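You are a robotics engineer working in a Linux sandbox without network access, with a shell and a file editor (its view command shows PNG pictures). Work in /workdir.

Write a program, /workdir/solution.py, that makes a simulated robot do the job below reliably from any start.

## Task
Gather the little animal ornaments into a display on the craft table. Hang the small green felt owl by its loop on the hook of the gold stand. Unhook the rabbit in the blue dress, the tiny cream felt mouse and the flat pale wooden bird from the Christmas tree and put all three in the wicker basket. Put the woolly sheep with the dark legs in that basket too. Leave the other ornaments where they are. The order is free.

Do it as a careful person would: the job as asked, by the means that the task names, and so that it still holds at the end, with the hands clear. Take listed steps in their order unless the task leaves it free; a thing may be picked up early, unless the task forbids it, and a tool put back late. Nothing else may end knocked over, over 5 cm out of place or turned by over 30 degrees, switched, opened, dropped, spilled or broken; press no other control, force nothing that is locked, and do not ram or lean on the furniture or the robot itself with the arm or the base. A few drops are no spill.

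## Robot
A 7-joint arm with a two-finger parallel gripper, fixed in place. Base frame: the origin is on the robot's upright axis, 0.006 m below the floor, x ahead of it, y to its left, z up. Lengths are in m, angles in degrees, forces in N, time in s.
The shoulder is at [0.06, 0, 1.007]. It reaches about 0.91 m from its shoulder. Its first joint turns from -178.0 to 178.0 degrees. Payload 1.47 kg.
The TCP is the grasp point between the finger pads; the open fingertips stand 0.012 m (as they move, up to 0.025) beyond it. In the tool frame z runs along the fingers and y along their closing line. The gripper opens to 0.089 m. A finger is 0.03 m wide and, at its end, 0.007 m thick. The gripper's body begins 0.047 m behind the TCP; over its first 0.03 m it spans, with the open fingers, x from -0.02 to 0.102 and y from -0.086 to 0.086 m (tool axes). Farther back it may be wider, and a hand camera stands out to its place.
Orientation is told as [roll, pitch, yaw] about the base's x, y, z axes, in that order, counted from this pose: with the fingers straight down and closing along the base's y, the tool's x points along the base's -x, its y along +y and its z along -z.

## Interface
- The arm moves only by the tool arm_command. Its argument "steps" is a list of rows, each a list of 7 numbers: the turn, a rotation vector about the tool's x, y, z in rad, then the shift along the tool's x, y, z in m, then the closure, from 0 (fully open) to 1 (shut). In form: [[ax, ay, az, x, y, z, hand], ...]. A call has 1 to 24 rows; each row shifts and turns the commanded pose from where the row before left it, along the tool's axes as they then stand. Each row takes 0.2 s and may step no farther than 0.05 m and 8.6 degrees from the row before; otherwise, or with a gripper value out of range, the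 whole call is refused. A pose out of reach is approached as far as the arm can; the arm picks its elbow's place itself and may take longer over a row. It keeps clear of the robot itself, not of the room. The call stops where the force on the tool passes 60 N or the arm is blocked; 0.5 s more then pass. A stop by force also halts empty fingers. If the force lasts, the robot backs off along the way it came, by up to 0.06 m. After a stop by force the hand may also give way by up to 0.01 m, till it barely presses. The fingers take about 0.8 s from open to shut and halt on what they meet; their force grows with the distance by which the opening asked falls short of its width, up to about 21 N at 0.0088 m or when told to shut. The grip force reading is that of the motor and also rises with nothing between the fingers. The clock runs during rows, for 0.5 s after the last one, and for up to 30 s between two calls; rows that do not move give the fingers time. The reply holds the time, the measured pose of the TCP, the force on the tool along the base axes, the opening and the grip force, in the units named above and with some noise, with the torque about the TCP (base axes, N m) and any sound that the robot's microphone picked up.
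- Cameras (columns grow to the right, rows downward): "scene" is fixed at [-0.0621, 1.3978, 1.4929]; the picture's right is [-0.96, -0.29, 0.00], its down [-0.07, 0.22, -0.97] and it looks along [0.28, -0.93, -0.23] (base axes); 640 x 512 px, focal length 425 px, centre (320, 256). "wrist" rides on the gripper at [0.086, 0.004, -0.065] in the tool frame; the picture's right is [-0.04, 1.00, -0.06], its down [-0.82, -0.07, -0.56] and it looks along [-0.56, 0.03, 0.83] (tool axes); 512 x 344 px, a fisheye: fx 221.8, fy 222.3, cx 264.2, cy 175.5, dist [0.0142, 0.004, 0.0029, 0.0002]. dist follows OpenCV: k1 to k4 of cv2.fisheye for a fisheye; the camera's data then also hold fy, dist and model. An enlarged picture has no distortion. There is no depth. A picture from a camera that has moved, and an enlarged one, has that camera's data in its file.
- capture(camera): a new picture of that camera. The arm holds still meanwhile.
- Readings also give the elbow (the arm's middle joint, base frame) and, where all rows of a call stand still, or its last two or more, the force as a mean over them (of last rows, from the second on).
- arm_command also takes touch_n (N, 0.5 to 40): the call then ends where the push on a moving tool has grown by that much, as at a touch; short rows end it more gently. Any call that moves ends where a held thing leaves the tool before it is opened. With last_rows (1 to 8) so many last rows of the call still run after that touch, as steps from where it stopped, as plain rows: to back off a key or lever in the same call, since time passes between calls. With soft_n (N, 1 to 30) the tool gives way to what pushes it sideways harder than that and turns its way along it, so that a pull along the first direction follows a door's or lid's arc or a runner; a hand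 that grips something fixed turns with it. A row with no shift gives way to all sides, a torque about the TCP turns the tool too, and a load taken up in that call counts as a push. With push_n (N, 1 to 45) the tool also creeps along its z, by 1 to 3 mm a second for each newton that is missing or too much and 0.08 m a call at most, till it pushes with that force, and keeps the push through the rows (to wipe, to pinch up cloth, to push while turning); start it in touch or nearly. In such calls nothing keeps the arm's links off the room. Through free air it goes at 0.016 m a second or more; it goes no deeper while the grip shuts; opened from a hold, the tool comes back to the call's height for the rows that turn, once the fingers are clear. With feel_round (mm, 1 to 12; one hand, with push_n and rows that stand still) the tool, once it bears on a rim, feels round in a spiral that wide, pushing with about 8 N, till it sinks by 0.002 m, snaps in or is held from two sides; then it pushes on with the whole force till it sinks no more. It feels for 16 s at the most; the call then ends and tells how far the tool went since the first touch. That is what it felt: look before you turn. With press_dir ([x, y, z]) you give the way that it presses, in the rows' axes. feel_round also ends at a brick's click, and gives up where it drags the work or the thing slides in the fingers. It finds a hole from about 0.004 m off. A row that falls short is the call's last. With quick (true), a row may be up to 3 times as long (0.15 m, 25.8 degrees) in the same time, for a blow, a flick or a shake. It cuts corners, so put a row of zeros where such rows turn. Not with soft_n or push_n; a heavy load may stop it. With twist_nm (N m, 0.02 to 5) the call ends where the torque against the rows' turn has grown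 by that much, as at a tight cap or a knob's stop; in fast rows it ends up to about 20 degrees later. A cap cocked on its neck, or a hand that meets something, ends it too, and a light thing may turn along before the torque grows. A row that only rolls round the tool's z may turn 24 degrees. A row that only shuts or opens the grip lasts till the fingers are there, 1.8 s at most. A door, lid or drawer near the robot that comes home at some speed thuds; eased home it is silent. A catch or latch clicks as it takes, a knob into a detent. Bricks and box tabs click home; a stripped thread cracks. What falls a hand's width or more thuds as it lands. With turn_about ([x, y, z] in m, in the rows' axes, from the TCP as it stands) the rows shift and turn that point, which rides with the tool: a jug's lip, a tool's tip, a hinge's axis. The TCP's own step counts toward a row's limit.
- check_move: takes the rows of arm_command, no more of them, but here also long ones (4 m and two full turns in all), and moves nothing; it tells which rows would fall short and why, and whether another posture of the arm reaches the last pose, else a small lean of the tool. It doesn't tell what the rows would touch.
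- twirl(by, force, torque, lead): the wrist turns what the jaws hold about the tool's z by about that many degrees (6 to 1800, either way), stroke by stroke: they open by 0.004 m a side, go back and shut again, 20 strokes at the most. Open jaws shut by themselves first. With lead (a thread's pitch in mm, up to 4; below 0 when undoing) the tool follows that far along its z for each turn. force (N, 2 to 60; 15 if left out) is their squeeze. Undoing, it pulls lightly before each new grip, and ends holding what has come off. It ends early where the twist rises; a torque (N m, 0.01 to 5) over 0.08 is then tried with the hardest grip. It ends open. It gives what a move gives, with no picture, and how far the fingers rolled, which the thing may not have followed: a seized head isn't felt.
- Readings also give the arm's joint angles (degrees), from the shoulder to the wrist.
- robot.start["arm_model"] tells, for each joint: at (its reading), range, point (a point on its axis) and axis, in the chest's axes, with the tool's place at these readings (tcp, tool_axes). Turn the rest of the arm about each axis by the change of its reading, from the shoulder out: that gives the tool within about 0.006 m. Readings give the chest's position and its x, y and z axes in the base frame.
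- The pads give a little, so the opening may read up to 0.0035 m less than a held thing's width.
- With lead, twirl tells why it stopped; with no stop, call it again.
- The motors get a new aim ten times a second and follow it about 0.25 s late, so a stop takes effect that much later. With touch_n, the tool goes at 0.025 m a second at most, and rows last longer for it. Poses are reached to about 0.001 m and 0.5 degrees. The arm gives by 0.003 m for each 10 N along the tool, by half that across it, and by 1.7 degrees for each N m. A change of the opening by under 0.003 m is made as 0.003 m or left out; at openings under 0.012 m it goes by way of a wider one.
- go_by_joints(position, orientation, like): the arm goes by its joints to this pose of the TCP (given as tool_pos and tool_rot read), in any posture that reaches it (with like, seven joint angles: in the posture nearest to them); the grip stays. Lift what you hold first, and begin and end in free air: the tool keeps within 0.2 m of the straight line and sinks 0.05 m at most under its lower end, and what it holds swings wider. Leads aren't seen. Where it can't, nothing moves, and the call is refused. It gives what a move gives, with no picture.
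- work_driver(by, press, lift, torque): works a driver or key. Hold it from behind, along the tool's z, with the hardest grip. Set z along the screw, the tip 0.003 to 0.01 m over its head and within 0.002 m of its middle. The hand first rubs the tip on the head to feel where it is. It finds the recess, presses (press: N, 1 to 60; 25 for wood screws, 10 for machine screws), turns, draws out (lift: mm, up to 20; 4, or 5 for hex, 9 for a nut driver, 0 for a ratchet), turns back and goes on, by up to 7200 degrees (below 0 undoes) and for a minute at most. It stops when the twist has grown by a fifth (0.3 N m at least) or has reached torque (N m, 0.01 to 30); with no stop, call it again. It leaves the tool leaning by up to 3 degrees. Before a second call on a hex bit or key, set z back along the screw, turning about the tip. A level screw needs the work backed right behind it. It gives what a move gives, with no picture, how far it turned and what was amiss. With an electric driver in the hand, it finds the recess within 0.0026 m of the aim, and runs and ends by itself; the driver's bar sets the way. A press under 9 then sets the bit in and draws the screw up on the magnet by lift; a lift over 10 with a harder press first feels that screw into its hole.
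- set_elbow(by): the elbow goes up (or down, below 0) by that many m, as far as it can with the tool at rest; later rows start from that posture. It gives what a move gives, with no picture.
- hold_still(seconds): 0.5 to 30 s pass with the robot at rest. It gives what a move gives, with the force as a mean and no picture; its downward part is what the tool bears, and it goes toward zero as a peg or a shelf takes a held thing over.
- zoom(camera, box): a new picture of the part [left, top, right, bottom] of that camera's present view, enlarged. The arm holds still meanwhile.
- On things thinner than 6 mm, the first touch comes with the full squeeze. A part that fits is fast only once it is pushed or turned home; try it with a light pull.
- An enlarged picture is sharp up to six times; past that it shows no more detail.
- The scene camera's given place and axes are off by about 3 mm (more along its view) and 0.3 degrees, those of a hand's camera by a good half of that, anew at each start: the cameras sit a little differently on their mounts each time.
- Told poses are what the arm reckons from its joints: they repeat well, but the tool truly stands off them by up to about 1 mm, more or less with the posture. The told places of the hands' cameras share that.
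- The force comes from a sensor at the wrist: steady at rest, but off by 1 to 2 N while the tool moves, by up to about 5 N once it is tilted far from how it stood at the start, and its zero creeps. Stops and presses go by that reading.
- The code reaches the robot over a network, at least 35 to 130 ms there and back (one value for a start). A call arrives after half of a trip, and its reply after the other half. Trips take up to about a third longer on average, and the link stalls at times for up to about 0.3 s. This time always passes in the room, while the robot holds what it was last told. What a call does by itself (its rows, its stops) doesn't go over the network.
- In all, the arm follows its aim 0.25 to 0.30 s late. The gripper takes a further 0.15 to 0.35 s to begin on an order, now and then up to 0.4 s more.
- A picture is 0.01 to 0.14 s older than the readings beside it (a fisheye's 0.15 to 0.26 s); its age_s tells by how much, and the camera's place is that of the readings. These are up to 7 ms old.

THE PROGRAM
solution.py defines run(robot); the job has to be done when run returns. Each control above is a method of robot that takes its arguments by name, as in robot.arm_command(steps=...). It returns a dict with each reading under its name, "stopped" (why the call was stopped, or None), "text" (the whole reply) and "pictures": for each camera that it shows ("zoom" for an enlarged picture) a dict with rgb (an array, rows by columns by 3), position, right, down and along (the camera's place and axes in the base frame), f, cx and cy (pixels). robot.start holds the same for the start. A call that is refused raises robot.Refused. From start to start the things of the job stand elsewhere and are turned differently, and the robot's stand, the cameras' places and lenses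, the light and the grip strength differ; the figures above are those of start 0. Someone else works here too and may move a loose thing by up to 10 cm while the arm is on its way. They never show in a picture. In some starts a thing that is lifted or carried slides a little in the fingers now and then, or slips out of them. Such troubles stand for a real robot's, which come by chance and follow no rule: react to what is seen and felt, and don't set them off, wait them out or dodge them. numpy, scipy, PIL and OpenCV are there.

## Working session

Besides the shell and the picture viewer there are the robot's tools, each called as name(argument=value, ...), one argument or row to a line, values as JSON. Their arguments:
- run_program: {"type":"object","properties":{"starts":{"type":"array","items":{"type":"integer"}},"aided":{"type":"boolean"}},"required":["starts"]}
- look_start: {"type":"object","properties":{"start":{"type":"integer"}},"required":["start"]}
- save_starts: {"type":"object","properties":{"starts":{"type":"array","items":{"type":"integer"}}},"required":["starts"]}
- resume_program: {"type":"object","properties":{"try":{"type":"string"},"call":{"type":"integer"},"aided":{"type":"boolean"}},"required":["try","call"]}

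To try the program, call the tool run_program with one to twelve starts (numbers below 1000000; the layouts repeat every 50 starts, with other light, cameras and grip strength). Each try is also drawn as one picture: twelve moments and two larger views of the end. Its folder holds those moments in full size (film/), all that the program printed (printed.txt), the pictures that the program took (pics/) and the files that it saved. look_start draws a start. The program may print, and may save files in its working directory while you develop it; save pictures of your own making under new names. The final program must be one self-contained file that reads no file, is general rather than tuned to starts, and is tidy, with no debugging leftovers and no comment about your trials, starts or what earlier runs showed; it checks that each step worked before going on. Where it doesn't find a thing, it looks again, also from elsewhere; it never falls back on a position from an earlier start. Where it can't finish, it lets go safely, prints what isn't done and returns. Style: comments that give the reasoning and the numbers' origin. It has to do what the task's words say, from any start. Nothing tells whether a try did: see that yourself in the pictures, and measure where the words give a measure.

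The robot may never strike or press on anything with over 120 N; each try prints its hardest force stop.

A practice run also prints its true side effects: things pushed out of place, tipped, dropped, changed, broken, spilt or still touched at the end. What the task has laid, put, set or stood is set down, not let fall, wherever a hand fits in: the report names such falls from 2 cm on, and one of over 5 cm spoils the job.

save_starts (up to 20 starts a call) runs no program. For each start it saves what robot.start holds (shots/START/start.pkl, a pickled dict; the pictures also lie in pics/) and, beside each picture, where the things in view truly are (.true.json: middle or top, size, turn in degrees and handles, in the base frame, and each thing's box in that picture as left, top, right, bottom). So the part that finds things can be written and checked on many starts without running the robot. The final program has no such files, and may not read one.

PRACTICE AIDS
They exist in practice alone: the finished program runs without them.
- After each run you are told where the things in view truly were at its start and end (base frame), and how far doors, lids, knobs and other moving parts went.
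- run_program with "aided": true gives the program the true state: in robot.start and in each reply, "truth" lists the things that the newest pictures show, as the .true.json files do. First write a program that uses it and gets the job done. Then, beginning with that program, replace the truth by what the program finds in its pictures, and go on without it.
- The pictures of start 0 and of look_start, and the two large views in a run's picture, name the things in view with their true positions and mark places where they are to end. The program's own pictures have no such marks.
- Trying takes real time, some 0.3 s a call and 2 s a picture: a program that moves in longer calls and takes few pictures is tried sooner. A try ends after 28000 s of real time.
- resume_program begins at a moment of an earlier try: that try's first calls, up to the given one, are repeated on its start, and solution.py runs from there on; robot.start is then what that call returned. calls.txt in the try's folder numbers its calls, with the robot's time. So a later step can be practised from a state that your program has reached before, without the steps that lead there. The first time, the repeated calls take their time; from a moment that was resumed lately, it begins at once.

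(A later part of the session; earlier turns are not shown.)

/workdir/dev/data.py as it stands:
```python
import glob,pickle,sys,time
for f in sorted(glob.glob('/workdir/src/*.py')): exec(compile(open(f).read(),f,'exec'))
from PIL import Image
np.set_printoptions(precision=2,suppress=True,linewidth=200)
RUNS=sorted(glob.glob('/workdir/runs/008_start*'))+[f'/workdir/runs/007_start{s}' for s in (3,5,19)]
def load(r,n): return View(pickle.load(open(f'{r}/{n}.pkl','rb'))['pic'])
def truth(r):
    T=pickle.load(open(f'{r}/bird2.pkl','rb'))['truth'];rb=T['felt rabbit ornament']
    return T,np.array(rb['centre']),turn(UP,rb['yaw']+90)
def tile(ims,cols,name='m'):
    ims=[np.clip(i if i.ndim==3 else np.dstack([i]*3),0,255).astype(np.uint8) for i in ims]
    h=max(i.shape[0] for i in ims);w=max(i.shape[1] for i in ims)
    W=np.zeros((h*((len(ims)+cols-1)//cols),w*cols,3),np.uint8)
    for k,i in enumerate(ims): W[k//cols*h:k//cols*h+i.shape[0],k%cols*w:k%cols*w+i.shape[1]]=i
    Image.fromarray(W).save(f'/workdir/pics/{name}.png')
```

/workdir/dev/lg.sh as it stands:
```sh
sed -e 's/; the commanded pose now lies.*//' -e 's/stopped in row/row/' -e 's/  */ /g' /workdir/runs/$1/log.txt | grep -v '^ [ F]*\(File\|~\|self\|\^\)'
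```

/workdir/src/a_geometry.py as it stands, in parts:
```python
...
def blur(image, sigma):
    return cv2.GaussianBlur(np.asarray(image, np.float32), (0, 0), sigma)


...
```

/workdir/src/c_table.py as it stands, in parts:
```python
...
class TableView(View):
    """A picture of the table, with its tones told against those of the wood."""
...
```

run_program(
  starts=[100,101,104,106,107,109,111,113,116,117,118,119],
  aided=true,
)

```text
start 100: the program ran to its end; ended at 419 s after 232 calls; force stops 0; side effects: none; picture: runs/025_start100/film.png
truly, at the start (base frame, m): felt owl ornament middle [0.331, 0.461, 0.78], turned 51.0 degrees; display stand hook top [0.444, 0.634, 1.068], turned -121.0 degrees; wooden bird ornament middle [0.522, -0.063, 1.397], turned -39.0 degrees; wicker basket middle [0.071, 0.564, 0.814], turned 137.0 degrees; felt rabbit ornament middle [0.587, -0.119, 1.596], turned -39.0 degrees; felt mouse ornament middle [0.556, -0.043, 1.524], turned -39.0 degrees; felt sheep ornament middle [0.275, 0.346, 0.779], turned 53.0 degrees; large lace bow middle [0.443, -0.175, 1.133], turned -39.0 degrees; large ribbon bow middle [0.474, -0.251, 1.245], turned -39.0 degrees; teal paper honeycomb ball middle [0.662, 0.172, 1.309], turned -39.0 degrees; pink paper honeycomb drop middle [0.511, -0.239, 1.07], turned -39.0 degrees; knitted skate ornament middle [0.543, -0.292, 1.331], turned -39.0 degrees
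truly, at the end (base frame, m): felt owl ornament middle [0.428, 0.642, 1.029], turned 180.0 degrees; display stand hook top [0.443, 0.633, 1.068], turned -120.0 degrees; wooden bird ornament middle [0.113, 0.487, 0.782], turned 177.0 degrees; wicker basket middle [0.066, 0.567, 0.814], turned 136.0 degrees; felt rabbit ornament middle [0.033, 0.598, 0.802], turned -23.0 degrees; felt mouse ornament middle [0.067, 0.593, 0.787], turned 110.0 degrees; felt sheep ornament middle [0.083, 0.559, 0.786], turned -58.0 degrees
truly, parts that move: green fold-out ornament cover turns from 0 (shut) to 355 (open) degrees: -0 at the start, -0 to -0 on the way, -0 at the end; brown fold-out ornament cover turns from 0 (shut) to 355 (open) degrees: 354.8 at the start, 354.8 to 354.8 on the way, 354.8 at the end
The owl: it slipped from the fingers.
All five animals are in their places.

start 101: the program ran to its end; ended at 480 s after 257 calls; force stops 0; side effects: none; picture: runs/025_start101/film.png
truly, at the start (base frame, m): felt owl ornament middle [0.471, 0.387, 0.77], turned 43.0 degrees; display stand hook top [0.575, 0.567, 1.058], turned -122.0 degrees; wicker basket middle [0.232, 0.564, 0.805], turned -59.0 degrees; felt rabbit ornament middle [0.643, -0.223, 1.586], turned -47.0 degrees; felt sheep ornament middle [0.4, 0.282, 0.769], turned 47.0 degrees; large lace bow middle [0.492, -0.258, 1.123], turned -47.0 degrees; large ribbon bow middle [0.512, -0.338, 1.235], turned -47.0 degrees; pink paper honeycomb drop middle [0.55, -0.332, 1.06], turned -47.0 degrees; teal paper honeycomb ball middle [0.758, 0.054, 1.299], turned -47.0 degrees
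truly, at the end (base frame, m): felt owl ornament middle [0.571, 0.57, 1.019], turned 176.0 degrees; display stand hook top [0.576, 0.567, 1.058], turned -122.0 degrees; wooden bird ornament middle [0.268, 0.501, 0.797], turned 129.0 degrees; wicker basket middle [0.231, 0.564, 0.805], turned -59.0 degrees; felt rabbit ornament middle [0.211, 0.592, 0.793], turned 35.0 degrees; felt mouse ornament middle [0.301, 0.523, 0.773], turned 109.0 degrees; felt sheep ornament middle [0.256, 0.587, 0.777], turned 127.0 degrees
truly, parts that move: green fold-out ornament cover turns from 0 (shut) to 355 (open) degrees: -0 at the start, -0 to -0 on the way, -0 at the end; brown fold-out ornament cover turns from 0 (shut) to 355 (open) degrees: 354.8 at the start, 354.8 to 354.8 on the way, 354.8 at the end
The owl: it slipped from the fingers.
All five animals are in their places.

start 104: the program ran to its end; ended at 353 s after 199 calls; force stops 0; side effects: none; picture: runs/025_start104/film.png
truly, at the start (base frame, m): felt owl ornament middle [0.536, 0.016, 0.783], turned 2.0 degrees; display stand hook top [0.754, 0.037, 1.072], turned -177.0 degrees; wicker basket middle [0.524, 0.333, 0.817], turned 80.0 degrees; felt rabbit ornament middle [0.258, -0.551, 1.6], turned -89.0 degrees; felt mouse ornament middle [0.296, -0.479, 1.528], turned -89.0 degrees; felt sheep ornament middle [0.416, -0.014, 0.782], turned 4.0 degrees
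truly, at the end (base frame, m): felt owl ornament middle [0.754, 0.047, 1.033], turned 122.0 degrees; display stand hook top [0.754, 0.037, 1.072], turned -177.0 degrees; wooden bird ornament middle [0.518, 0.26, 0.807], turned 118.0 degrees; wicker basket middle [0.522, 0.333, 0.817], turned 80.0 degrees; felt rabbit ornament middle [0.513, 0.342, 0.801], turned 0.0 degrees; felt mouse ornament middle [0.554, 0.313, 0.791], turned -103.0 degrees; felt sheep ornament middle [0.555, 0.344, 0.79], turned 88.0 degrees
truly, parts that move: green fold-out ornament cover turns from 0 (shut) to 355 (open) degrees: -0 at the start, -0 to -0 on the way, -0 at the end; right table drawer slides from 0 (shut) to 320 (open) mm: 0 at the start, 0 to 0 on the way, 0 at the end; brown fold-out ornament cover turns from 0 (shut) to 355 (open) degrees: 354.8 at the start, 354.8 to 354.8 on the way, 354.8 at the end
All five animals are in their places.

start 106: the program ran to its end; ended at 352 s after 199 calls; force stops 0; side effects: none; picture: runs/025_start106/film.png
truly, at the start (base frame, m): felt owl ornament middle [0.432, 0.421, 0.781], turned 47.0 degrees; display stand hook top [0.551, 0.572, 1.07], turned -129.0 degrees; wicker basket middle [0.22, 0.553, 0.817], turned -56.0 degrees; felt rabbit ornament middle [0.642, -0.176, 1.598], turned -44.0 degrees; felt mouse ornament middle [0.617, -0.097, 1.525], turned -44.0 degrees; felt sheep ornament middle [0.37, 0.313, 0.78], turned 49.0 degrees; large lace bow middle [0.494, -0.22, 1.134], turned -44.0 degrees; large ribbon bow middle [0.518, -0.298, 1.247], turned -44.0 degrees; pink paper honeycomb drop middle [0.556, -0.29, 1.072], turned -44.0 degrees; teal paper honeycomb ball middle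 [0.741, 0.108, 1.311], turned -44.0 degrees; knitted skate ornament middle [0.583, -0.345, 1.333], turned -44.0 degrees
truly, at the end (base frame, m): felt owl ornament middle [0.544, 0.579, 1.031], turned 169.0 degrees; display stand hook top [0.551, 0.572, 1.07], turned -129.0 degrees; wooden bird ornament middle [0.265, 0.486, 0.808], turned 127.0 degrees; wicker basket middle [0.22, 0.555, 0.817], turned -56.0 degrees; felt rabbit ornament middle [0.199, 0.571, 0.813], turned 51.0 degrees; felt mouse ornament middle [0.264, 0.541, 0.788], turned 113.0 degrees; felt sheep ornament middle [0.237, 0.59, 0.788], turned 130.0 degrees
truly, parts that move: green fold-out ornament cover turns from 0 (shut) to 355 (open) degrees: -0 at the start, -0 to -0 on the way, -0 at the end; brown fold-out ornament cover turns from 0 (shut) to 355 (open) degrees: 354.8 at the start, 354.8 to 354.8 on the way, 354.8 at the end
All five animals are in their places.

start 107: the program ran to its end; ended at 943 s after 510 calls; force stops 26, the hardest at 176 N; side effects: bow satin tipped; bird wood on the floor; bow satin on the floor; bow satin was pushed out of place; bow satin was dropped, not set down; picture: runs/025_start107/film.png
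truly, at the start (base frame, m): felt owl ornament middle [0.386, 0.321, 0.778], turned 45.0 degrees; display stand hook top [0.494, 0.484, 1.067], turned -126.0 degrees; wooden bird ornament middle [0.522, -0.218, 1.395], turned -45.0 degrees; wicker basket middle [0.197, 0.449, 0.813], turned -47.0 degrees; felt rabbit ornament middle [0.58, -0.28, 1.594], turned -45.0 degrees; felt mouse ornament middle [0.557, -0.201, 1.522], turned -45.0 degrees; felt sheep ornament middle [0.32, 0.216, 0.777], turned 47.0 degrees; large lace bow middle [0.431, -0.32, 1.131], turned -45.0 degrees; teal paper honeycomb ball middle [0.686, 0.001, 1.307], turned -45.0 degrees; large ribbon bow middle [0.453, -0.399, 1.243], turned -45.0 degrees; pink paper honeycomb drop middle [0.491, -0.392, 1.068], turned -45.0 degrees
truly, at the end (base frame, m): felt owl ornament middle [0.386, 0.321, 0.778], turned 45.0 degrees; display stand hook top [0.494, 0.484, 1.067], turned -126.0 degrees; wicker basket middle [0.197, 0.449, 0.813], turned -47.0 degrees; felt rabbit ornament middle [0.58, -0.28, 1.594], turned -45.0 degrees; felt mouse ornament middle [0.557, -0.201, 1.522], turned -45.0 degrees; felt sheep ornament middle [0.32, 0.216, 0.777], turned 47.0 degrees; teal paper honeycomb ball middle [0.686, 0.001, 1.307], turned -45.0 degrees; large lace bow middle [0.465, -0.313, 1.131], turned -38.0 degrees; pink paper honeycomb drop middle [0.498, -0.391, 1.069], turned -53.0 degrees; bauble middle [0.698, 0.163, 1.048], turned -45.0 degrees; large bead garland middle [0.626, -0.433, 1.209]; knitted skate ornament middle [0.517, -0.448, 1.33], turned -45.0 degrees; mint bauble middle [0.643, -0.162, 1.589], turned -45.0 degrees; small bead garland middle [0.695, -0.303, 1.49]
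anded pose is now th
On the way back: stopped in row 3: the force on the tool passed its limit at 74 N (the readings are from after the stop); the commanded pose is now th
The owl: stopped in row 3: the force on the tool passed its limit at 74 N (the readings are from after the stop); the commanded pose is now the measur
On the way back: stopped in row 3: the force on the tool passed its limit at 74 N (the readings are from after the stop); the commanded pose is now th
On the way back: stopped in row 3: the force on the tool passed its limit at 73 N (the readings are from after the stop); the commanded pose is now th
On the way back: stopped in row 3: the force on the tool passed its limit at 74 N (the readings are from after the stop); the commanded pose is now th
The owl: stopped in row 3: the force on the tool passed its limit at 74 N (the readings are from after the stop); the commanded pose is now the measur
On the way back: stopped in row 3: the force on the tool passed its limit at 74 N (the readings are from after the stop); the commanded pose is now th
On the way back: stopped in row 3: the force on the tool passed its limit at 76 N (the readings are from after the stop); the commanded pose is now th
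On the way back: stopped in row 3: the force on the tool passed its limit at 74 N (the readings are from after the stop); the commanded pose is now th
The owl: stopped in row 3: the force on the tool passed its limit at 73 N (the readings are from after the stop); the commanded pose is now the measur
On the way back: stopped in row 3: the force on the tool passed its limit at 75 N (the readings are from after the stop); the commanded pose is now th
On the way back: stopped in row 3: the force on the tool passed its limit at 74 N (the readings are from after the stop); the commanded pose is now th
On the way back: stopped in row 3: the force on the tool passed its limit at 73 N (the readings are from after the stop); the commanded pose is now th
On the way back: stopped in row 3: the force on the tool passed its limit at 73 N (the readings are from after the stop); the commanded pose is now th
On the way back: stopped in row 3: the force on the tool passed its limit at 74 N (the readings are from after the stop); the commanded pose is now th
On the way back: stopped in row 3: the force on the tool passed its limit at 73 N (the readings are from after the stop); the commanded pose is now th
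Not done: the sheep, the mouse, the bird, the rabbit, the owl.

start 109: the program ran to its end; ended at 364 s after 206 calls; force stops 0; side effects: none; picture: runs/025_start109/film.png
truly, at the start (base frame, m): felt owl ornament middle [0.413, 0.376, 0.772], turned 39.0 degrees; display stand hook top [0.538, 0.527, 1.061], turned -145.0 degrees; wooden bird ornament middle [0.483, -0.178, 1.39], turned -52.0 degrees; wicker basket middle [0.187, 0.542, 0.808], turned 32.0 degrees; felt rabbit ornament middle [0.534, -0.246, 1.588], turned -52.0 degrees; felt mouse ornament middle [0.521, -0.165, 1.516], turned -52.0 degrees; felt sheep ornament middle [0.333, 0.276, 0.771], turned 41.0 degrees; large lace bow middle [0.381, -0.269, 1.125], turned -52.0 degrees; teal paper honeycomb ball middle [0.672, 0.021, 1.301], turned -52.0 degrees; large ribbon bow middle [0.395, -0.35, 1.238], turned -52.0 degrees; pink paper honeycomb drop middle [0.433, -0.347, 1.062], turned -52.0 degrees; knitted skate ornament middle [0.453, -0.406, 1.324], turned -52.0 degrees
truly, at the end (base frame, m): felt owl ornament middle [0.53, 0.537, 1.022], turned 148.0 degrees; display stand hook top [0.538, 0.527, 1.061], turned -145.0 degrees; wooden bird ornament middle [0.121, 0.511, 0.8], turned 34.0 degrees; wicker basket middle [0.184, 0.549, 0.808], turned 31.0 degrees; felt rabbit ornament middle [0.175, 0.546, 0.793], turned 42.0 degrees; felt mouse ornament middle [0.145, 0.558, 0.779], turned -176.0 degrees; felt sheep ornament middle [0.207, 0.573, 0.779], turned 15.0 degrees
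truly, parts that move: green fold-out ornament cover turns from 0 (shut) to 355 (open) degrees: -0 at the start, -0 to -0 on the way, -0 at the end; brown fold-out ornament cover turns from 0 (shut) to 355 (open) degrees: 354.8 at the start, 354.8 to 354.8 on the way, 354.8 at the end
All five animals are in their places.

start 111: the program ran to its end; ended at 585 s after 348 calls; force stops 0; side effects: none; picture: runs/025_start111/film.png
truly, at the start (base frame, m): felt owl ornament middle [0.392, 0.35, 0.78], turned 43.0 degrees; display stand hook top [0.502, 0.515, 1.069], turned -131.0 degrees; wicker basket middle [0.15, 0.535, 0.816], turned -47.0 degrees; felt rabbit ornament middle [0.54, -0.264, 1.596], turned -50.0 degrees; felt sheep ornament middle [0.318, 0.25, 0.779], turned 47.0 degrees; large lace bow middle [0.389, -0.292, 1.133], turned -50.0 degrees; teal paper honeycomb ball middle [0.668, 0.008, 1.309], turned -50.0 degrees; large ribbon bow middle [0.405, -0.373, 1.245], turned -50.0 degrees; pink paper honeycomb drop middle [0.443, -0.368, 1.07], turned -50.0 degrees
truly, at the end (base frame, m): felt owl ornament middle [0.495, 0.521, 1.029], turned 168.0 degrees; display stand hook top [0.501, 0.515, 1.069], turned -130.0 degrees; wooden bird ornament middle [0.216, 0.483, 0.806], turned 170.0 degrees; wicker basket middle [0.149, 0.534, 0.816], turned -47.0 degrees; felt rabbit ornament middle [0.579, -0.234, 1.596], turned -56.0 degrees; felt mouse ornament middle [0.156, 0.586, 0.787], turned -59.0 degrees; felt sheep ornament middle [0.178, 0.531, 0.787], turned -38.0 degrees
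truly, parts that move: green fold-out ornament cover turns from 0 (shut) to 355 (open) degrees: -0 at the start, -0 to -0 on the way, -0 at the end; brown fold-out ornament cover turns from 0 (shut) to 355 (open) degrees: 354.8 at the start, 354.8 to 354.8 on the way, 354.8 at the end
The rabbit: the arm fell short of a pose.
On the way back: the arm fell short of a pose.
The rabbit: the hand met a twig.
The rabbit: the hand met a twig.
The rabbit: the hand met a twig.
The rabbit: the hand met a twig.
Not done: the rabbit.

start 113: the program ran to its end; ended at 344 s after 201 calls; force stops 0; side effects: none; picture: runs/025_start113/film.png
truly, at the start (base frame, m): felt owl ornament middle [0.535, 0.034, 0.78], turned 5.0 degrees; display stand hook top [0.746, 0.093, 1.069], turned 164.0 degrees; wooden bird ornament middle [0.287, -0.462, 1.398], turned -86.0 degrees; wicker basket middle [0.425, 0.274, 0.816], turned 167.0 degrees; felt rabbit ornament middle [0.29, -0.547, 1.597], turned -86.0 degrees; felt mouse ornament middle [0.325, -0.473, 1.525], turned -86.0 degrees; felt sheep ornament middle [0.417, -0.001, 0.78], turned 9.0 degrees
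truly, at the end (base frame, m): felt owl ornament middle [0.748, 0.101, 1.03], turned 109.0 degrees; display stand hook top [0.746, 0.093, 1.069], turned 164.0 degrees; wooden bird ornament middle [0.418, 0.225, 0.786], turned 52.0 degrees; wicker basket middle [0.483, 0.236, 0.816], turned 167.0 degrees; felt rabbit ornament middle [0.505, 0.219, 0.792], turned -92.0 degrees; felt mouse ornament middle [0.468, 0.276, 0.788], turned 151.0 degrees; felt sheep ornament middle [0.526, 0.257, 0.788], turned 88.0 degrees
truly, parts that move: green fold-out ornament cover turns from 0 (shut) to 355 (open) degrees: -0 at the start, -0 to -0 on the way, -0 at the end; brown fold-out ornament cover turns from 0 (shut) to 355 (open) degrees: 354.8 at the start, 354.8 to 354.8 on the way, 354.8 at the end
All five animals are in their places.

start 116: the program ran to its end; ended at 328 s after 224 calls; force stops 1, the hardest at 61 N; side effects: none; picture: runs/025_start116/film.png
truly, at the start (base frame, m): felt owl ornament middle [0.464, 0.419, 0.767], turned 44.0 degrees; display stand hook top [0.565, 0.597, 1.056], turned -142.0 degrees; wooden bird ornament middle [0.581, -0.125, 1.385], turned -47.0 degrees; wicker basket middle [0.226, 0.515, 0.803], turned 131.0 degrees; felt rabbit ornament middle [0.637, -0.189, 1.584], turned -47.0 degrees; felt mouse ornament middle [0.617, -0.109, 1.512], turned -47.0 degrees; felt sheep ornament middle [0.395, 0.316, 0.766], turned 45.0 degrees; large lace bow middle [0.486, -0.223, 1.12], turned -47.0 degrees; large ribbon bow middle [0.506, -0.303, 1.233], turned -47.0 degrees; pink paper honeycomb drop middle [0.544, -0.297, 1.058], turned -47.0 degrees; teal paper honeycomb ball middle [0.753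, 0.089, 1.297], turned -47.0 degrees; knitted skate ornament middle [0.568, -0.354, 1.319], turned -47.0 degrees
truly, at the end (base frame, m): felt owl ornament middle [0.464, 0.419, 0.767], turned 44.0 degrees; display stand hook top [0.565, 0.597, 1.056], turned -142.0 degrees; wooden bird ornament middle [0.581, -0.125, 1.385], turned -47.0 degrees; wicker basket middle [0.226, 0.515, 0.803], turned 131.0 degrees; felt rabbit ornament middle [0.637, -0.189, 1.584], turned -47.0 degrees; felt mouse ornament middle [0.617, -0.109, 1.512], turned -47.0 degrees; felt sheep ornament middle [0.395, 0.316, 0.766], turned 45.0 degrees
rm fell short of a pose.
On the way back: the arm fell short of a pose.
On the way back: the arm fell short of a pose.
The bird: the arm fell short of a pose.
On the way back: the arm fell short of a pose.
On the way back: the arm fell short of a pose.
On the way back: the arm fell short of a pose.
The bird: the arm fell short of a pose.
On the way back: the arm fell short of a pose.
On the way back: the arm fell short of a pose.
On the way back: the arm fell short of a pose.
The rabbit: the arm fell short of a pose.
On the way back: the arm fell short of a pose.
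On the way back: the arm fell short of a pose.
On the way back: the arm fell short of a pose.
The rabbit: the arm fell short of a pose.
On the way back: the arm fell short of a pose.
On the way back: the arm fell short of a pose.
On the way back: the arm fell short of a pose.
The rabbit: the arm fell short of a pose.
On the way back: the arm fell short of a pose.
On the way back: the arm fell short of a pose.
On the way back: the arm fell short of a pose.
The rabbit: the arm fell short of a pose.
On the way back: the arm fell short of a pose.
On the way back: the arm fell short of a pose.
On the way back: the arm fell short of a pose.
The rabbit: the arm fell short of a pose.
On the way back: the arm fell short of a pose.
On the way back: the arm fell short of a pose.
On the way back: the arm fell short of a pose.
The owl: the arm fell short of a pose.
On the way back: the arm fell short of a pose.
On the way back: the arm fell short of a pose.
On the way back: the arm fell short of a pose.
The owl: the arm fell short of a pose.
On the way back: the arm fell short of a pose.
On the way back: the arm fell short of a pose.
On the way back: the arm fell short of a pose.
The owl: the arm fell short of a pose.
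On the way back: the arm fell short of a pose.
On the way back: the arm fell short of a pose.
On the way back: the arm fell short of a pose.
The owl: the arm fell short of a pose.
On the way back: the arm fell short of a pose.
On the way back: the arm fell short of a pose.
On the way back: the arm fell short of a pose.
The owl: the arm fell short of a pose.
On the way back: the arm fell short of a pose.
On the way back: the arm fell short of a pose.
On the way back: the arm fell short of a pose.
On the way back: the arm fell short of a pose.
On the way back: the arm fell short of a pose.
On the way back: the arm fell short of a pose.
Not done: the sheep, the mouse, the bird, the rabbit, the owl.

start 117: the program ran to its end; ended at 867 s after 562 calls; force stops 0; side effects: none; picture: runs/025_start117/film.png
truly, at the start (base frame, m): felt owl ornament middle [0.561, 0.003, 0.778], turned 0.0 degrees; display stand hook top [0.765, 0.052, 1.067], turned -163.0 degrees; wicker basket middle [0.503, 0.251, 0.812], turned -85.0 degrees; felt rabbit ornament middle [0.266, -0.555, 1.595], turned -91.0 degrees; felt mouse ornament middle [0.307, -0.484, 1.523], turned -91.0 degrees; felt sheep ornament middle [0.44, -0.023, 0.777], turned 3.0 degrees
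truly, at the end (base frame, m): felt owl ornament middle [0.51, 0.304, 0.799], turned 20.0 degrees; display stand hook top [0.765, 0.052, 1.067], turned -163.0 degrees; wooden bird ornament middle [0.518, 0.166, 0.805], turned 128.0 degrees; wicker basket middle [0.503, 0.251, 0.812], turned -85.0 degrees; felt rabbit ornament middle [0.518, 0.278, 0.823], turned -68.0 degrees; felt mouse ornament middle [0.537, 0.215, 0.785], turned 59.0 degrees; felt sheep ornament middle [0.527, 0.273, 0.785], turned 100.0 degrees
truly, parts that move: green fold-out ornament cover turns from 0 (shut) to 355 (open) degrees: -0 at the start, -0 to -0 on the way, -0 at the end; brown fold-out ornament cover turns from 0 (shut) to 355 (open) degrees: 354.8 at the start, 354.8 to 354.8 on the way, 354.8 at the end
The rabbit: the arm fell short of a pose.
On the way back: the arm fell short of a pose.
The rabbit: the basket was not seen on the table.
The rabbit: the basket was not seen on the table.
The owl: the owl was not seen on the table.
The owl: the owl was not seen on the table.
The owl: the owl was not seen on the table.
The owl: the owl was not seen on the table.
The owl: the owl was not seen on the table.
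Not done: the owl.

start 118: the program ran to its end; ended at 600 s after 362 calls; force stops 0; side effects: none; picture: runs/025_start118/film.png
truly, at the start (base frame, m): felt owl ornament middle [0.398, 0.332, 0.772], turned 42.0 degrees; display stand hook top [0.553, 0.486, 1.061], turned -148.0 degrees; wooden bird ornament middle [0.5, -0.215, 1.39], turned -49.0 degrees; wicker basket middle [0.216, 0.457, 0.808], turned -32.0 degrees; felt rabbit ornament middle [0.555, -0.281, 1.589], turned -49.0 degrees; felt mouse ornament middle [0.537, -0.2, 1.517], turned -49.0 degrees; felt sheep ornament middle [0.326, 0.231, 0.771], turned 44.0 degrees; large lace bow middle [0.403, -0.311, 1.125], turned -49.0 degrees; teal paper honeycomb ball middle [0.678, -0.007, 1.302], turned -49.0 degrees; large ribbon bow middle [0.421, -0.392, 1.238], turned -49.0 degrees; pink paper honeycomb drop middle [0.459, -0.387, 1.063], turned -49.0 degrees
truly, at the end (base frame, m): felt owl ornament middle [0.449, 0.391, 0.771], turned -69.0 degrees; display stand hook top [0.554, 0.486, 1.061], turned -148.0 degrees; wooden bird ornament middle [0.281, 0.396, 0.775], turned 167.0 degrees; wicker basket middle [0.213, 0.463, 0.808], turned -32.0 degrees; felt rabbit ornament middle [0.504, 0.405, 0.788], turned 126.0 degrees; felt mouse ornament middle [0.279, 0.465, 0.775], turned 133.0 degrees; felt sheep ornament middle [0.22, 0.501, 0.779], turned 154.0 degrees
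truly, parts that move: green fold-out ornament cover turns from 0 (shut) to 355 (open) degrees: -0 at the start, -0 to -0 on the way, -0 at the end; right table drawer slides from 0 (shut) to 320 (open) mm: 0 at the start, 0 to 0 on the way, 0 at the end
The owl: the fingers did not meet the table where it was seen.
The owl: the fingers did not meet the table where it was seen.
The owl: the hook is no longer where it was seen.
The owl: the owl was not seen on the table.
The owl: the owl was not seen on the table.
Not done: the owl.

start 119: the program ran to its end; ended at 653 s after 388 calls; force stops 1, the hardest at 80 N; side effects: none; picture: runs/025_start119/film.png
truly, at the start (base frame, m): felt owl ornament middle [0.334, 0.381, 0.778], turned 46.0 degrees; display stand hook top [0.444, 0.563, 1.067], turned -120.0 degrees; wooden bird ornament middle [0.476, -0.156, 1.396], turned -45.0 degrees; wicker basket middle [0.019, 0.642, 0.812], turned 55.0 degrees; felt rabbit ornament middle [0.535, -0.218, 1.595], turned -45.0 degrees; felt mouse ornament middle [0.512, -0.139, 1.522], turned -45.0 degrees; felt sheep ornament middle [0.27, 0.276, 0.777], turned 49.0 degrees; large lace bow middle [0.386, -0.259, 1.131], turned -45.0 degrees; teal paper honeycomb ball middle [0.638, 0.065, 1.308], turned -45.0 degrees; large ribbon bow middle [0.41, -0.338, 1.244], turned -45.0 degrees; pink paper honeycomb drop middle [0.447, -0.33, 1.069], turned -45.0 degrees; bauble middle [0.648, 0.227, 1.048], turned -45.0 degrees
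truly, at the end (base frame, m): felt owl ornament middle [0.433, 0.569, 1.028], turned -178.0 degrees; display stand hook top [0.444, 0.563, 1.067], turned -120.0 degrees; wooden bird ornament middle [-0.021, 0.584, 0.804], turned 64.0 degrees; wicker basket middle [0.019, 0.642, 0.812], turned 55.0 degrees; felt rabbit ornament middle [0.571, -0.183, 1.595], turned -52.0 degrees; felt mouse ornament middle [0.02, 0.687, 0.785], turned -169.0 degrees; felt sheep ornament middle [0.004, 0.63, 0.785], turned 60.0 degrees
truly, parts that move: green fold-out ornament cover turns from 0 (shut) to 355 (open) degrees: -0 at the start, -0 to -0 on the way, -0 at the end; brown fold-out ornament cover turns from 0 (shut) to 355 (open) degrees: 354.8 at the start, 354.8 to 354.8 on the way, 354.8 at the end
The rabbit: its loop did not come off the twig.
The rabbit: it slipped from the fingers.
The rabbit: the arm fell short of a pose.
The rabbit: the hand met a twig.
The rabbit: the hand met a twig.
Not done: the rabbit.
```

```bash
cd /workdir; for s in 107 116; do echo == $s; sh dev/lg.sh 025_start$s | head -24 | cut -c1-260; done; for s in 100 101 104 106 109 111 113 117 118 119; do echo == $s;  sh dev/lg.sh 025_start$s | head -4 | cut -c1-90; done
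```

```text
== 107
3 unwind:896 t1 [0.342 0.058 1.227] [ 81 -40 -34 97 -23 116 -117] [ 0. -0.2 0.2] 0.0888 0.0
4 unwind:897 t4 [0.381 0.271 1.22 ] [ 68 -4 -26 79 -2 105 -28] [ 0.1 0. -0.1] 0.0888 0.1
5 to_table:919 t6 [0.382 0.269 1.22 ] [ 66 -4 -24 78 -2 105 1] [ 0.1 -0.2 0.3] 0.0888 0.0
6 straighten:743 t7 [0.381 0.269 1.22 ] [ 49 -4 -8 79 0 105 0] [0. 0.2 0.3] 0.0888 0.1
7 survey_table:935 t8 [0.382 0.27 1.22 ] [ 48 -30 -6 115 -4 66 3] [0.8 0.2 0.7] 0.0888 0.0
9 survey_table:944 t11 [0.525 0.061 1.25 ] [ 34 -21 -20 101 -11 69 8] [1.3 0.1 0.3] 0.0888 0.0
11 survey_table:944 t13 [ 0.41 -0.015 1.15 ] [ 24 -50 -15 136 -21 64 18] [1. 0.1 0.4] 0.0888 0.0
13 survey_table:944 t14 [ 0.51 -0.135 1.241] [ 22 -23 -27 102 -18 69 12] [ -2.8 9.7 -13.7] 0.0888 0.0
PRINT The sheep: the arm fell short of a pose.
14 to_table:919 t16 [ 0.477 -0.061 1.231] [ 25 -3 -32 75 0 107 1] [0.2 0. 0. ] 0.0888 0.1
PRINT On the way back: the arm fell short of a pose.
15 to_table:919 t17 [ 0.476 -0.054 1.22 ] [ 26 -5 -31 79 -2 105 2] [-0.1 -0.4 -0.1] 0.0888 0.1
16 straighten:743 t18 [ 0.476 -0.054 1.22 ] [ -6 -4 -1 79 0 105 0] [-0.3 0. 0.3] 0.0888 0.1
17 to_table:919 t19 [ 0.476 -0.054 1.22 ] [ -6 -4 -1 79 0 105 0] [-0.1 0.1 0.1] 0.0888 0.0
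18 straighten:743 t20 [ 0.476 -0.054 1.22 ] [ -6 -4 -1 79 0 105 0] [-0.2 0.1 0.2] 0.0888 0.0
19 survey_table:935 t21 [ 0.476 -0.054 1.22 ] [ -4 -29 -7 113 8 68 -24] [0.6 0.3 0.6] 0.0888 0.0
21 survey_table:944 t23 [ 0.503 -0.161 1.248] [-15 -19 -4 102 -2 68 2] [ 1. 0.9 -1. ] 0.0888 0.1
23 survey_table:944 t25 [ 0.362 -0.175 1.151] [-20 -48 -6 137 -7 61 6] [0.6 0.3 0.1] 0.0888 0.0
25 survey_table:944 t27 [ 0.392 -0.333 1.25 ] [-25 -20 -15 100 -8 69 6] [ 0.7 0. -0.3] 0.0888 0.1
27 survey_table:944 t29 [ 0.26 -0.287 1.15 ] [-21 -52 -20 136 -27 66 23] [ 0.4 0. -0.1] 0.0888 0.0
 FIT Lying basket/4 likeness=0.26 middle=[0.623 0.517 0.852] yaw=223.27 origin=[0.623 0.517 0.852]
 FIT Lying basket/4 likeness=0.22 middle=[0.599 0.713 0.857] yaw=276.82 origin=[0.599 0.713 0.857]
 FIT Lying foot/4 likeness=0.68 middle=[0.524 0.427 0.786] yaw=153.89 origin=[0.524 0.427 0.786]
 FIT Lying foot/4 likeness=0.38 middle=[0.395 0.544 0.751] yaw=251.98 origin=[0.395 0.544 0.751]
== 116
3 unwind:896 t1 [0.344 0.08 1.227] [ 74 -35 -31 97 -19 113 -120] [ 0.3 -0.8 0.5] 0.0889 0.1
4 unwind:897 t4 [0.38 0.271 1.22 ] [ 61 -4 -19 78 -1 105 -29] [ 0.2 -0.6 0.3] 0.0889 0.0
5 to_table:919 t6 [0.382 0.27 1.219] [ 59 -4 -17 79 -1 105 1] [0. 0. 0.1] 0.0889 0.2
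6 straighten:743 t7 [0.382 0.27 1.219] [ 44 -4 -4 79 0 105 0] [0.1 0.3 0. ] 0.0889 0.2
7 survey_table:935 t8 [0.382 0.27 1.22 ] [ 41 -30 0 115 0 66 0] [0.2 0.2 0.6] 0.0889 0.1
9 survey_table:944 t11 [ 0.528 -0.03 1.247] [ 19 -21 -16 102 -11 68 6] [-4.6 14.9 -3.6] 0.0889 0.0
PRINT The sheep: the arm fell short of a pose.
10 to_table:919 t13 [ 0.492 -0.031 1.237] [ 21 -11 -16 86 -13 94 1] [ 5.9 2.4 -9.4] 0.0889 0.1 stops so far: 1, the hardest at 61 N row 5: the force on the tool passed its limit at 61 N (the readings are from after the stop); the commanded pose is now the meas
PRINT On the way back: row 5: the force on the tool passed its limit at 61 N (the readings are from after the stop); the commanded pose is now the measured one.
11 to_table:919 t14 [ 0.446 -0.152 1.226] [ 10 -6 -30 79 0 105 2] [ 0.3 0.2 -0.1] 0.0889 0.1 stops so far: 1, the hardest at 61 N
PRINT On the way back: the arm fell short of a pose.
12 to_table:919 t15 [ 0.455 -0.143 1.221] [ 11 -4 -29 78 -2 106 2] [ 0.2 -0.2 1.2] 0.0889 0.0 stops so far: 1, the hardest at 61 N
13 straighten:743 t16 [ 0.455 -0.143 1.221] [-10 -3 -10 78 0 106 1] [-0.2 -0.5 0.3] 0.0889 0.1 stops so far: 1, the hardest at 61 N
14 to_table:919 t17 [ 0.454 -0.144 1.22 ] [-10 -4 -10 79 0 105 1] [-0.1 -0.1 -0.2] 0.0889 0.0 stops so far: 1, the hardest at 61 N
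15 straighten:743 t18 [ 0.454 -0.144 1.22 ] [-10 -4 -10 79 0 105 1] [-0.2 -0.2 0.1] 0.0889 0.1 stops so far: 1, the hardest at 61 N
16 survey_table:935 t19 [ 0.455 -0.143 1.22 ] [ -7 -30 -13 113 4 68 -20] [0.5 0.2 0.1] 0.0889 0.2 stops so far: 1, the hardest at 61 N
18 survey_table:944 t21 [ 0.452 -0.262 1.25 ] [-19 -19 -12 101 -6 69 4] [-0.1 0.4 0.5] 0.0889 0.0 stops so far: 1, the hardest at 61 N
20 survey_table:944 t23 [ 0.313 -0.241 1.149] [-21 -50 -14 137 -18 63 15] [ 0.3 -0.2 0.1] 0.0889 0.0 stops so far: 1, the hardest at 61 N
22 survey_table:944 t25 [ 0.303 -0.402 1.251] [-23 -22 -26 100 -15 70 10] [ 0.2 0.2 -0.3] 0.0889 0.1 stops so far: 1, the hardest at 61 N
24 survey_table:944 t27 [ 0.187 -0.326 1.149] [-20 -57 -26 135 -37 72 32] [ 0.5 0.5 -0.2] 0.0889 0.2 stops so far: 1, the hardest at 61 N
 FIT Lying basket/4 likeness=0.25 middle=[-0.316 -0.78 0.69 ] yaw=310.44 origin=[-0.316 -0.78 0.69 ]
 FIT Lying basket/4 likeness=0.22 middle=[-0.23 -0.862 0.697] yaw=492.22 origin=[-0.23 -0.862 0.697]
 FIT Lying foot/4 likeness=0.43 middle=[0.651 0.76 0.623] yaw=90.09 origin=[0.651 0.76 0.623]
 FIT Lying foot/4 likeness=0.23 middle=[ 0.438 -0.617 0.593] yaw=246.79 origin=[ 0.438 -0.617 0.593]
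== 100
3 unwind:896 t2 [0.341 0.114 1.226] [ 48 -26 -16 97 -7 109 -129] [0.1 0. 0. ] 0.0887 0.1
4 unwind:897 t5 [0.382 0.27 1.223] [ 39 -3 1 77 0 106 -30] [ 0.1 -0.1 0.3] 0.0887 0.1
5 to_table:919 t6 [0.382 0.27 1.22 ] [ 38 -4 2 79 0 104 0] [0.1 0.4 0.1] 0.0887 0.0
6 straighten:743 t7 [0.382 0.27 1.22 ] [ 38 -4 2 79 0 105 0] [0.1 0.2 0.1] 0.0887 0.0
== 101
3 unwind:896 t2 [0.343 0.073 1.226] [ 87 -41 -35 96 -25 117 -112] [0.1 0.2 0.1] 0.0888 0.0
4 unwind:897 t5 [0.381 0.27 1.219] [ 74 -4 -31 79 -2 105 -28] [-0.1 0.2 0.3] 0.0888 0.0
5 to_table:919 t6 [0.382 0.27 1.22 ] [ 71 -4 -29 79 -2 105 2] [0.1 0. 0. ] 0.0888 0.1
6 straighten:743 t8 [0.381 0.27 1.22 ] [ 40 -4 0 79 0 105 0] [-0.1 0.2 0. ] 0.0888 0.0
== 104
3 unwind:896 t1 [0.409 0.148 1.227] [ 79 -17 -42 85 -12 107 -126] [-0.3 -0.2 0.2] 0.0887 0
4 unwind:897 t4 [0.381 0.27 1.22 ] [ 70 -4 -28 79 -2 105 -28] [0.3 0. 0. ] 0.0887 0.1
5 to_table:919 t6 [0.382 0.27 1.22 ] [ 68 -4 -26 79 -2 105 2] [ 0.1 -0.2 0.3] 0.0887 0.1
6 straighten:743 t7 [0.382 0.27 1.219] [ 41 -4 -1 79 0 105 0] [ 0.1 -0.1 -0.1] 0.0887 0.1
== 106
3 unwind:896 t1 [0.343 0.083 1.227] [ 74 -35 -31 97 -19 113 -120] [-0.4 -0.2 -0.1] 0.0889 
4 unwind:897 t4 [0.382 0.27 1.221] [ 60 -4 -19 78 -2 106 -29] [ 0.1 -0.4 -0.2] 0.0889 0.1
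5 to_table:919 t6 [0.382 0.269 1.22 ] [ 58 -4 -17 79 -1 105 1] [0. 0. 0.] 0.0889 0.0
6 straighten:743 t7 [0.383 0.269 1.22 ] [ 42 -4 -2 79 0 105 0] [0. 0.1 0. ] 0.0889 0.1
== 109
3 unwind:896 t1 [0.344 0.077 1.227] [ 74 -35 -31 97 -19 113 -120] [-0.1 -0.4 0.2] 0.0888 0
4 unwind:897 t4 [0.382 0.27 1.221] [ 61 -4 -19 78 -1 106 -29] [0. 0.1 0.3] 0.0888 0.0
5 to_table:919 t6 [0.382 0.27 1.219] [ 59 -4 -17 79 -1 105 1] [-0.3 -0.5 -0.2] 0.0888 0.0
6 straighten:743 t7 [0.382 0.27 1.219] [ 43 -4 -3 79 0 105 0] [-0.3 -0.1 0.1] 0.0888 0.0
== 111
3 unwind:896 t1 [0.344 0.073 1.227] [ 74 -36 -31 97 -19 113 -120] [0.1 0. 0.3] 0.0888 0.1
4 unwind:897 t4 [0.38 0.27 1.22] [ 60 -4 -19 79 -1 105 -28] [ 0.1 0.4 -0.1] 0.0888 0.0
5 to_table:919 t6 [0.381 0.27 1.22 ] [ 58 -4 -17 78 -1 105 1] [-0.4 0.4 -0.1] 0.0888 0.0
6 straighten:743 t7 [0.381 0.27 1.22 ] [ 43 -4 -3 78 0 105 0] [0. 0.5 0.1] 0.0888 0.0
== 113
3 unwind:896 t1 [0.336 0.134 1.227] [ 68 -28 -25 96 -12 110 -119] [-0.4 0.4 0.5] 0.0888 0.
4 unwind:897 t4 [0.382 0.27 1.22 ] [ 55 -4 -14 78 0 105 -30] [0.1 0. 0.5] 0.0888 0.0
5 to_table:919 t6 [0.381 0.27 1.22 ] [ 54 -4 -13 79 -1 105 1] [ 0.1 -0.1 0.5] 0.0888 0.1
6 straighten:743 t7 [0.381 0.27 1.22 ] [ 54 -4 -13 79 -1 105 1] [ 0.1 -0.1 0.6] 0.0888 0.0
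== 117
3 unwind:896 t1 [0.411 0.144 1.226] [ 103 -27 -54 84 -23 111 -116] [ 0. -0.3 0.3] 0.0888 0
4 unwind:897 t4 [0.381 0.27 1.221] [ 90 -5 -45 78 -4 106 -27] [ 0. -0.4 0.2] 0.0888 0.1
5 to_table:919 t6 [0.382 0.27 1.219] [ 86 -5 -42 78 -4 105 3] [-0.1 -0.2 0.4] 0.0888 0.0
6 straighten:743 t8 [0.382 0.27 1.22 ] [ 44 -4 -4 79 0 105 0] [-0.2 -0.1 0.3] 0.0888 0.1
== 118
3 unwind:896 t1 [0.342 0.059 1.227] [ 81 -40 -34 97 -24 116 -117] [ 0.8 0.1 -0.1] 0.0888 0
4 unwind:897 t4 [0.382 0.27 1.221] [ 68 -4 -26 78 -2 106 -28] [ 0.4 -0.1 0.4] 0.0888 0.0
5 to_table:919 t6 [0.381 0.27 1.22 ] [ 66 -4 -24 79 -2 105 2] [0. 0.3 0.1] 0.0888 0.3
6 straighten:743 t7 [0.381 0.27 1.22 ] [ 46 -4 -5 79 0 105 0] [0.2 0. 0.1] 0.0888 0.1
== 119
3 unwind:896 t2 [0.343 0.101 1.227] [ 56 -28 -22 97 -11 109 -127] [ 0.2 -0.2 -0.1] 0.0887 
4 unwind:897 t5 [0.382 0.271 1.221] [ 46 -4 -5 78 0 105 -30] [-0.2 -0.2 -0.3] 0.0887 0.2
5 to_table:919 t6 [0.382 0.269 1.22 ] [ 44 -4 -4 79 0 105 0] [-0.2 -0.3 0.1] 0.0887 0.0
6 straighten:743 t7 [0.382 0.269 1.22 ] [ 44 -4 -4 78 0 105 0] [-0.1 -0.1 0.1] 0.0887 0.0
```

View /workdir/runs/025_start107/film.png

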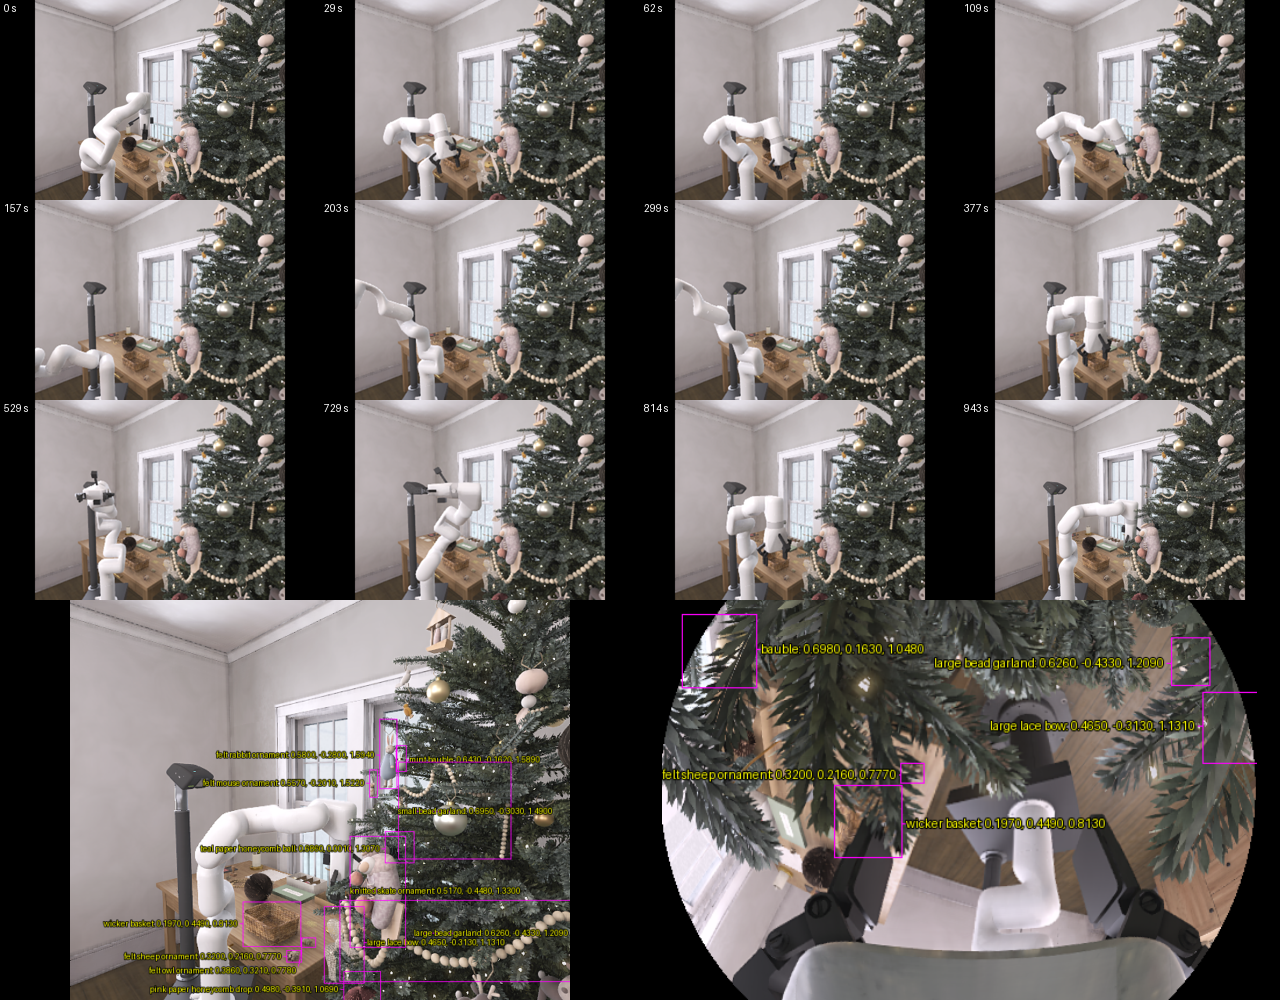

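```bash
cd /workdir/dev; cat > t_end.py <<'E'
from data import *
ims=[]
for r in sorted(glob.glob('/workdir/runs/025*')):
    d=pickle.load(open(sorted(glob.glob(r+'/*survey_table*'))[0],'rb'));v=TableView(d['pic'])
    im=v.rgb.copy();im[blur(v.wood,4)>0.9]*=[0.3,1,0.3];cv2.putText(im:=im.astype(np.uint8),r[-3:],(5,15),0,.5,(255,255,0));ims.append(im)
tile(ims,4)
E
python3 t_end.py
```

```text
(no output)
```

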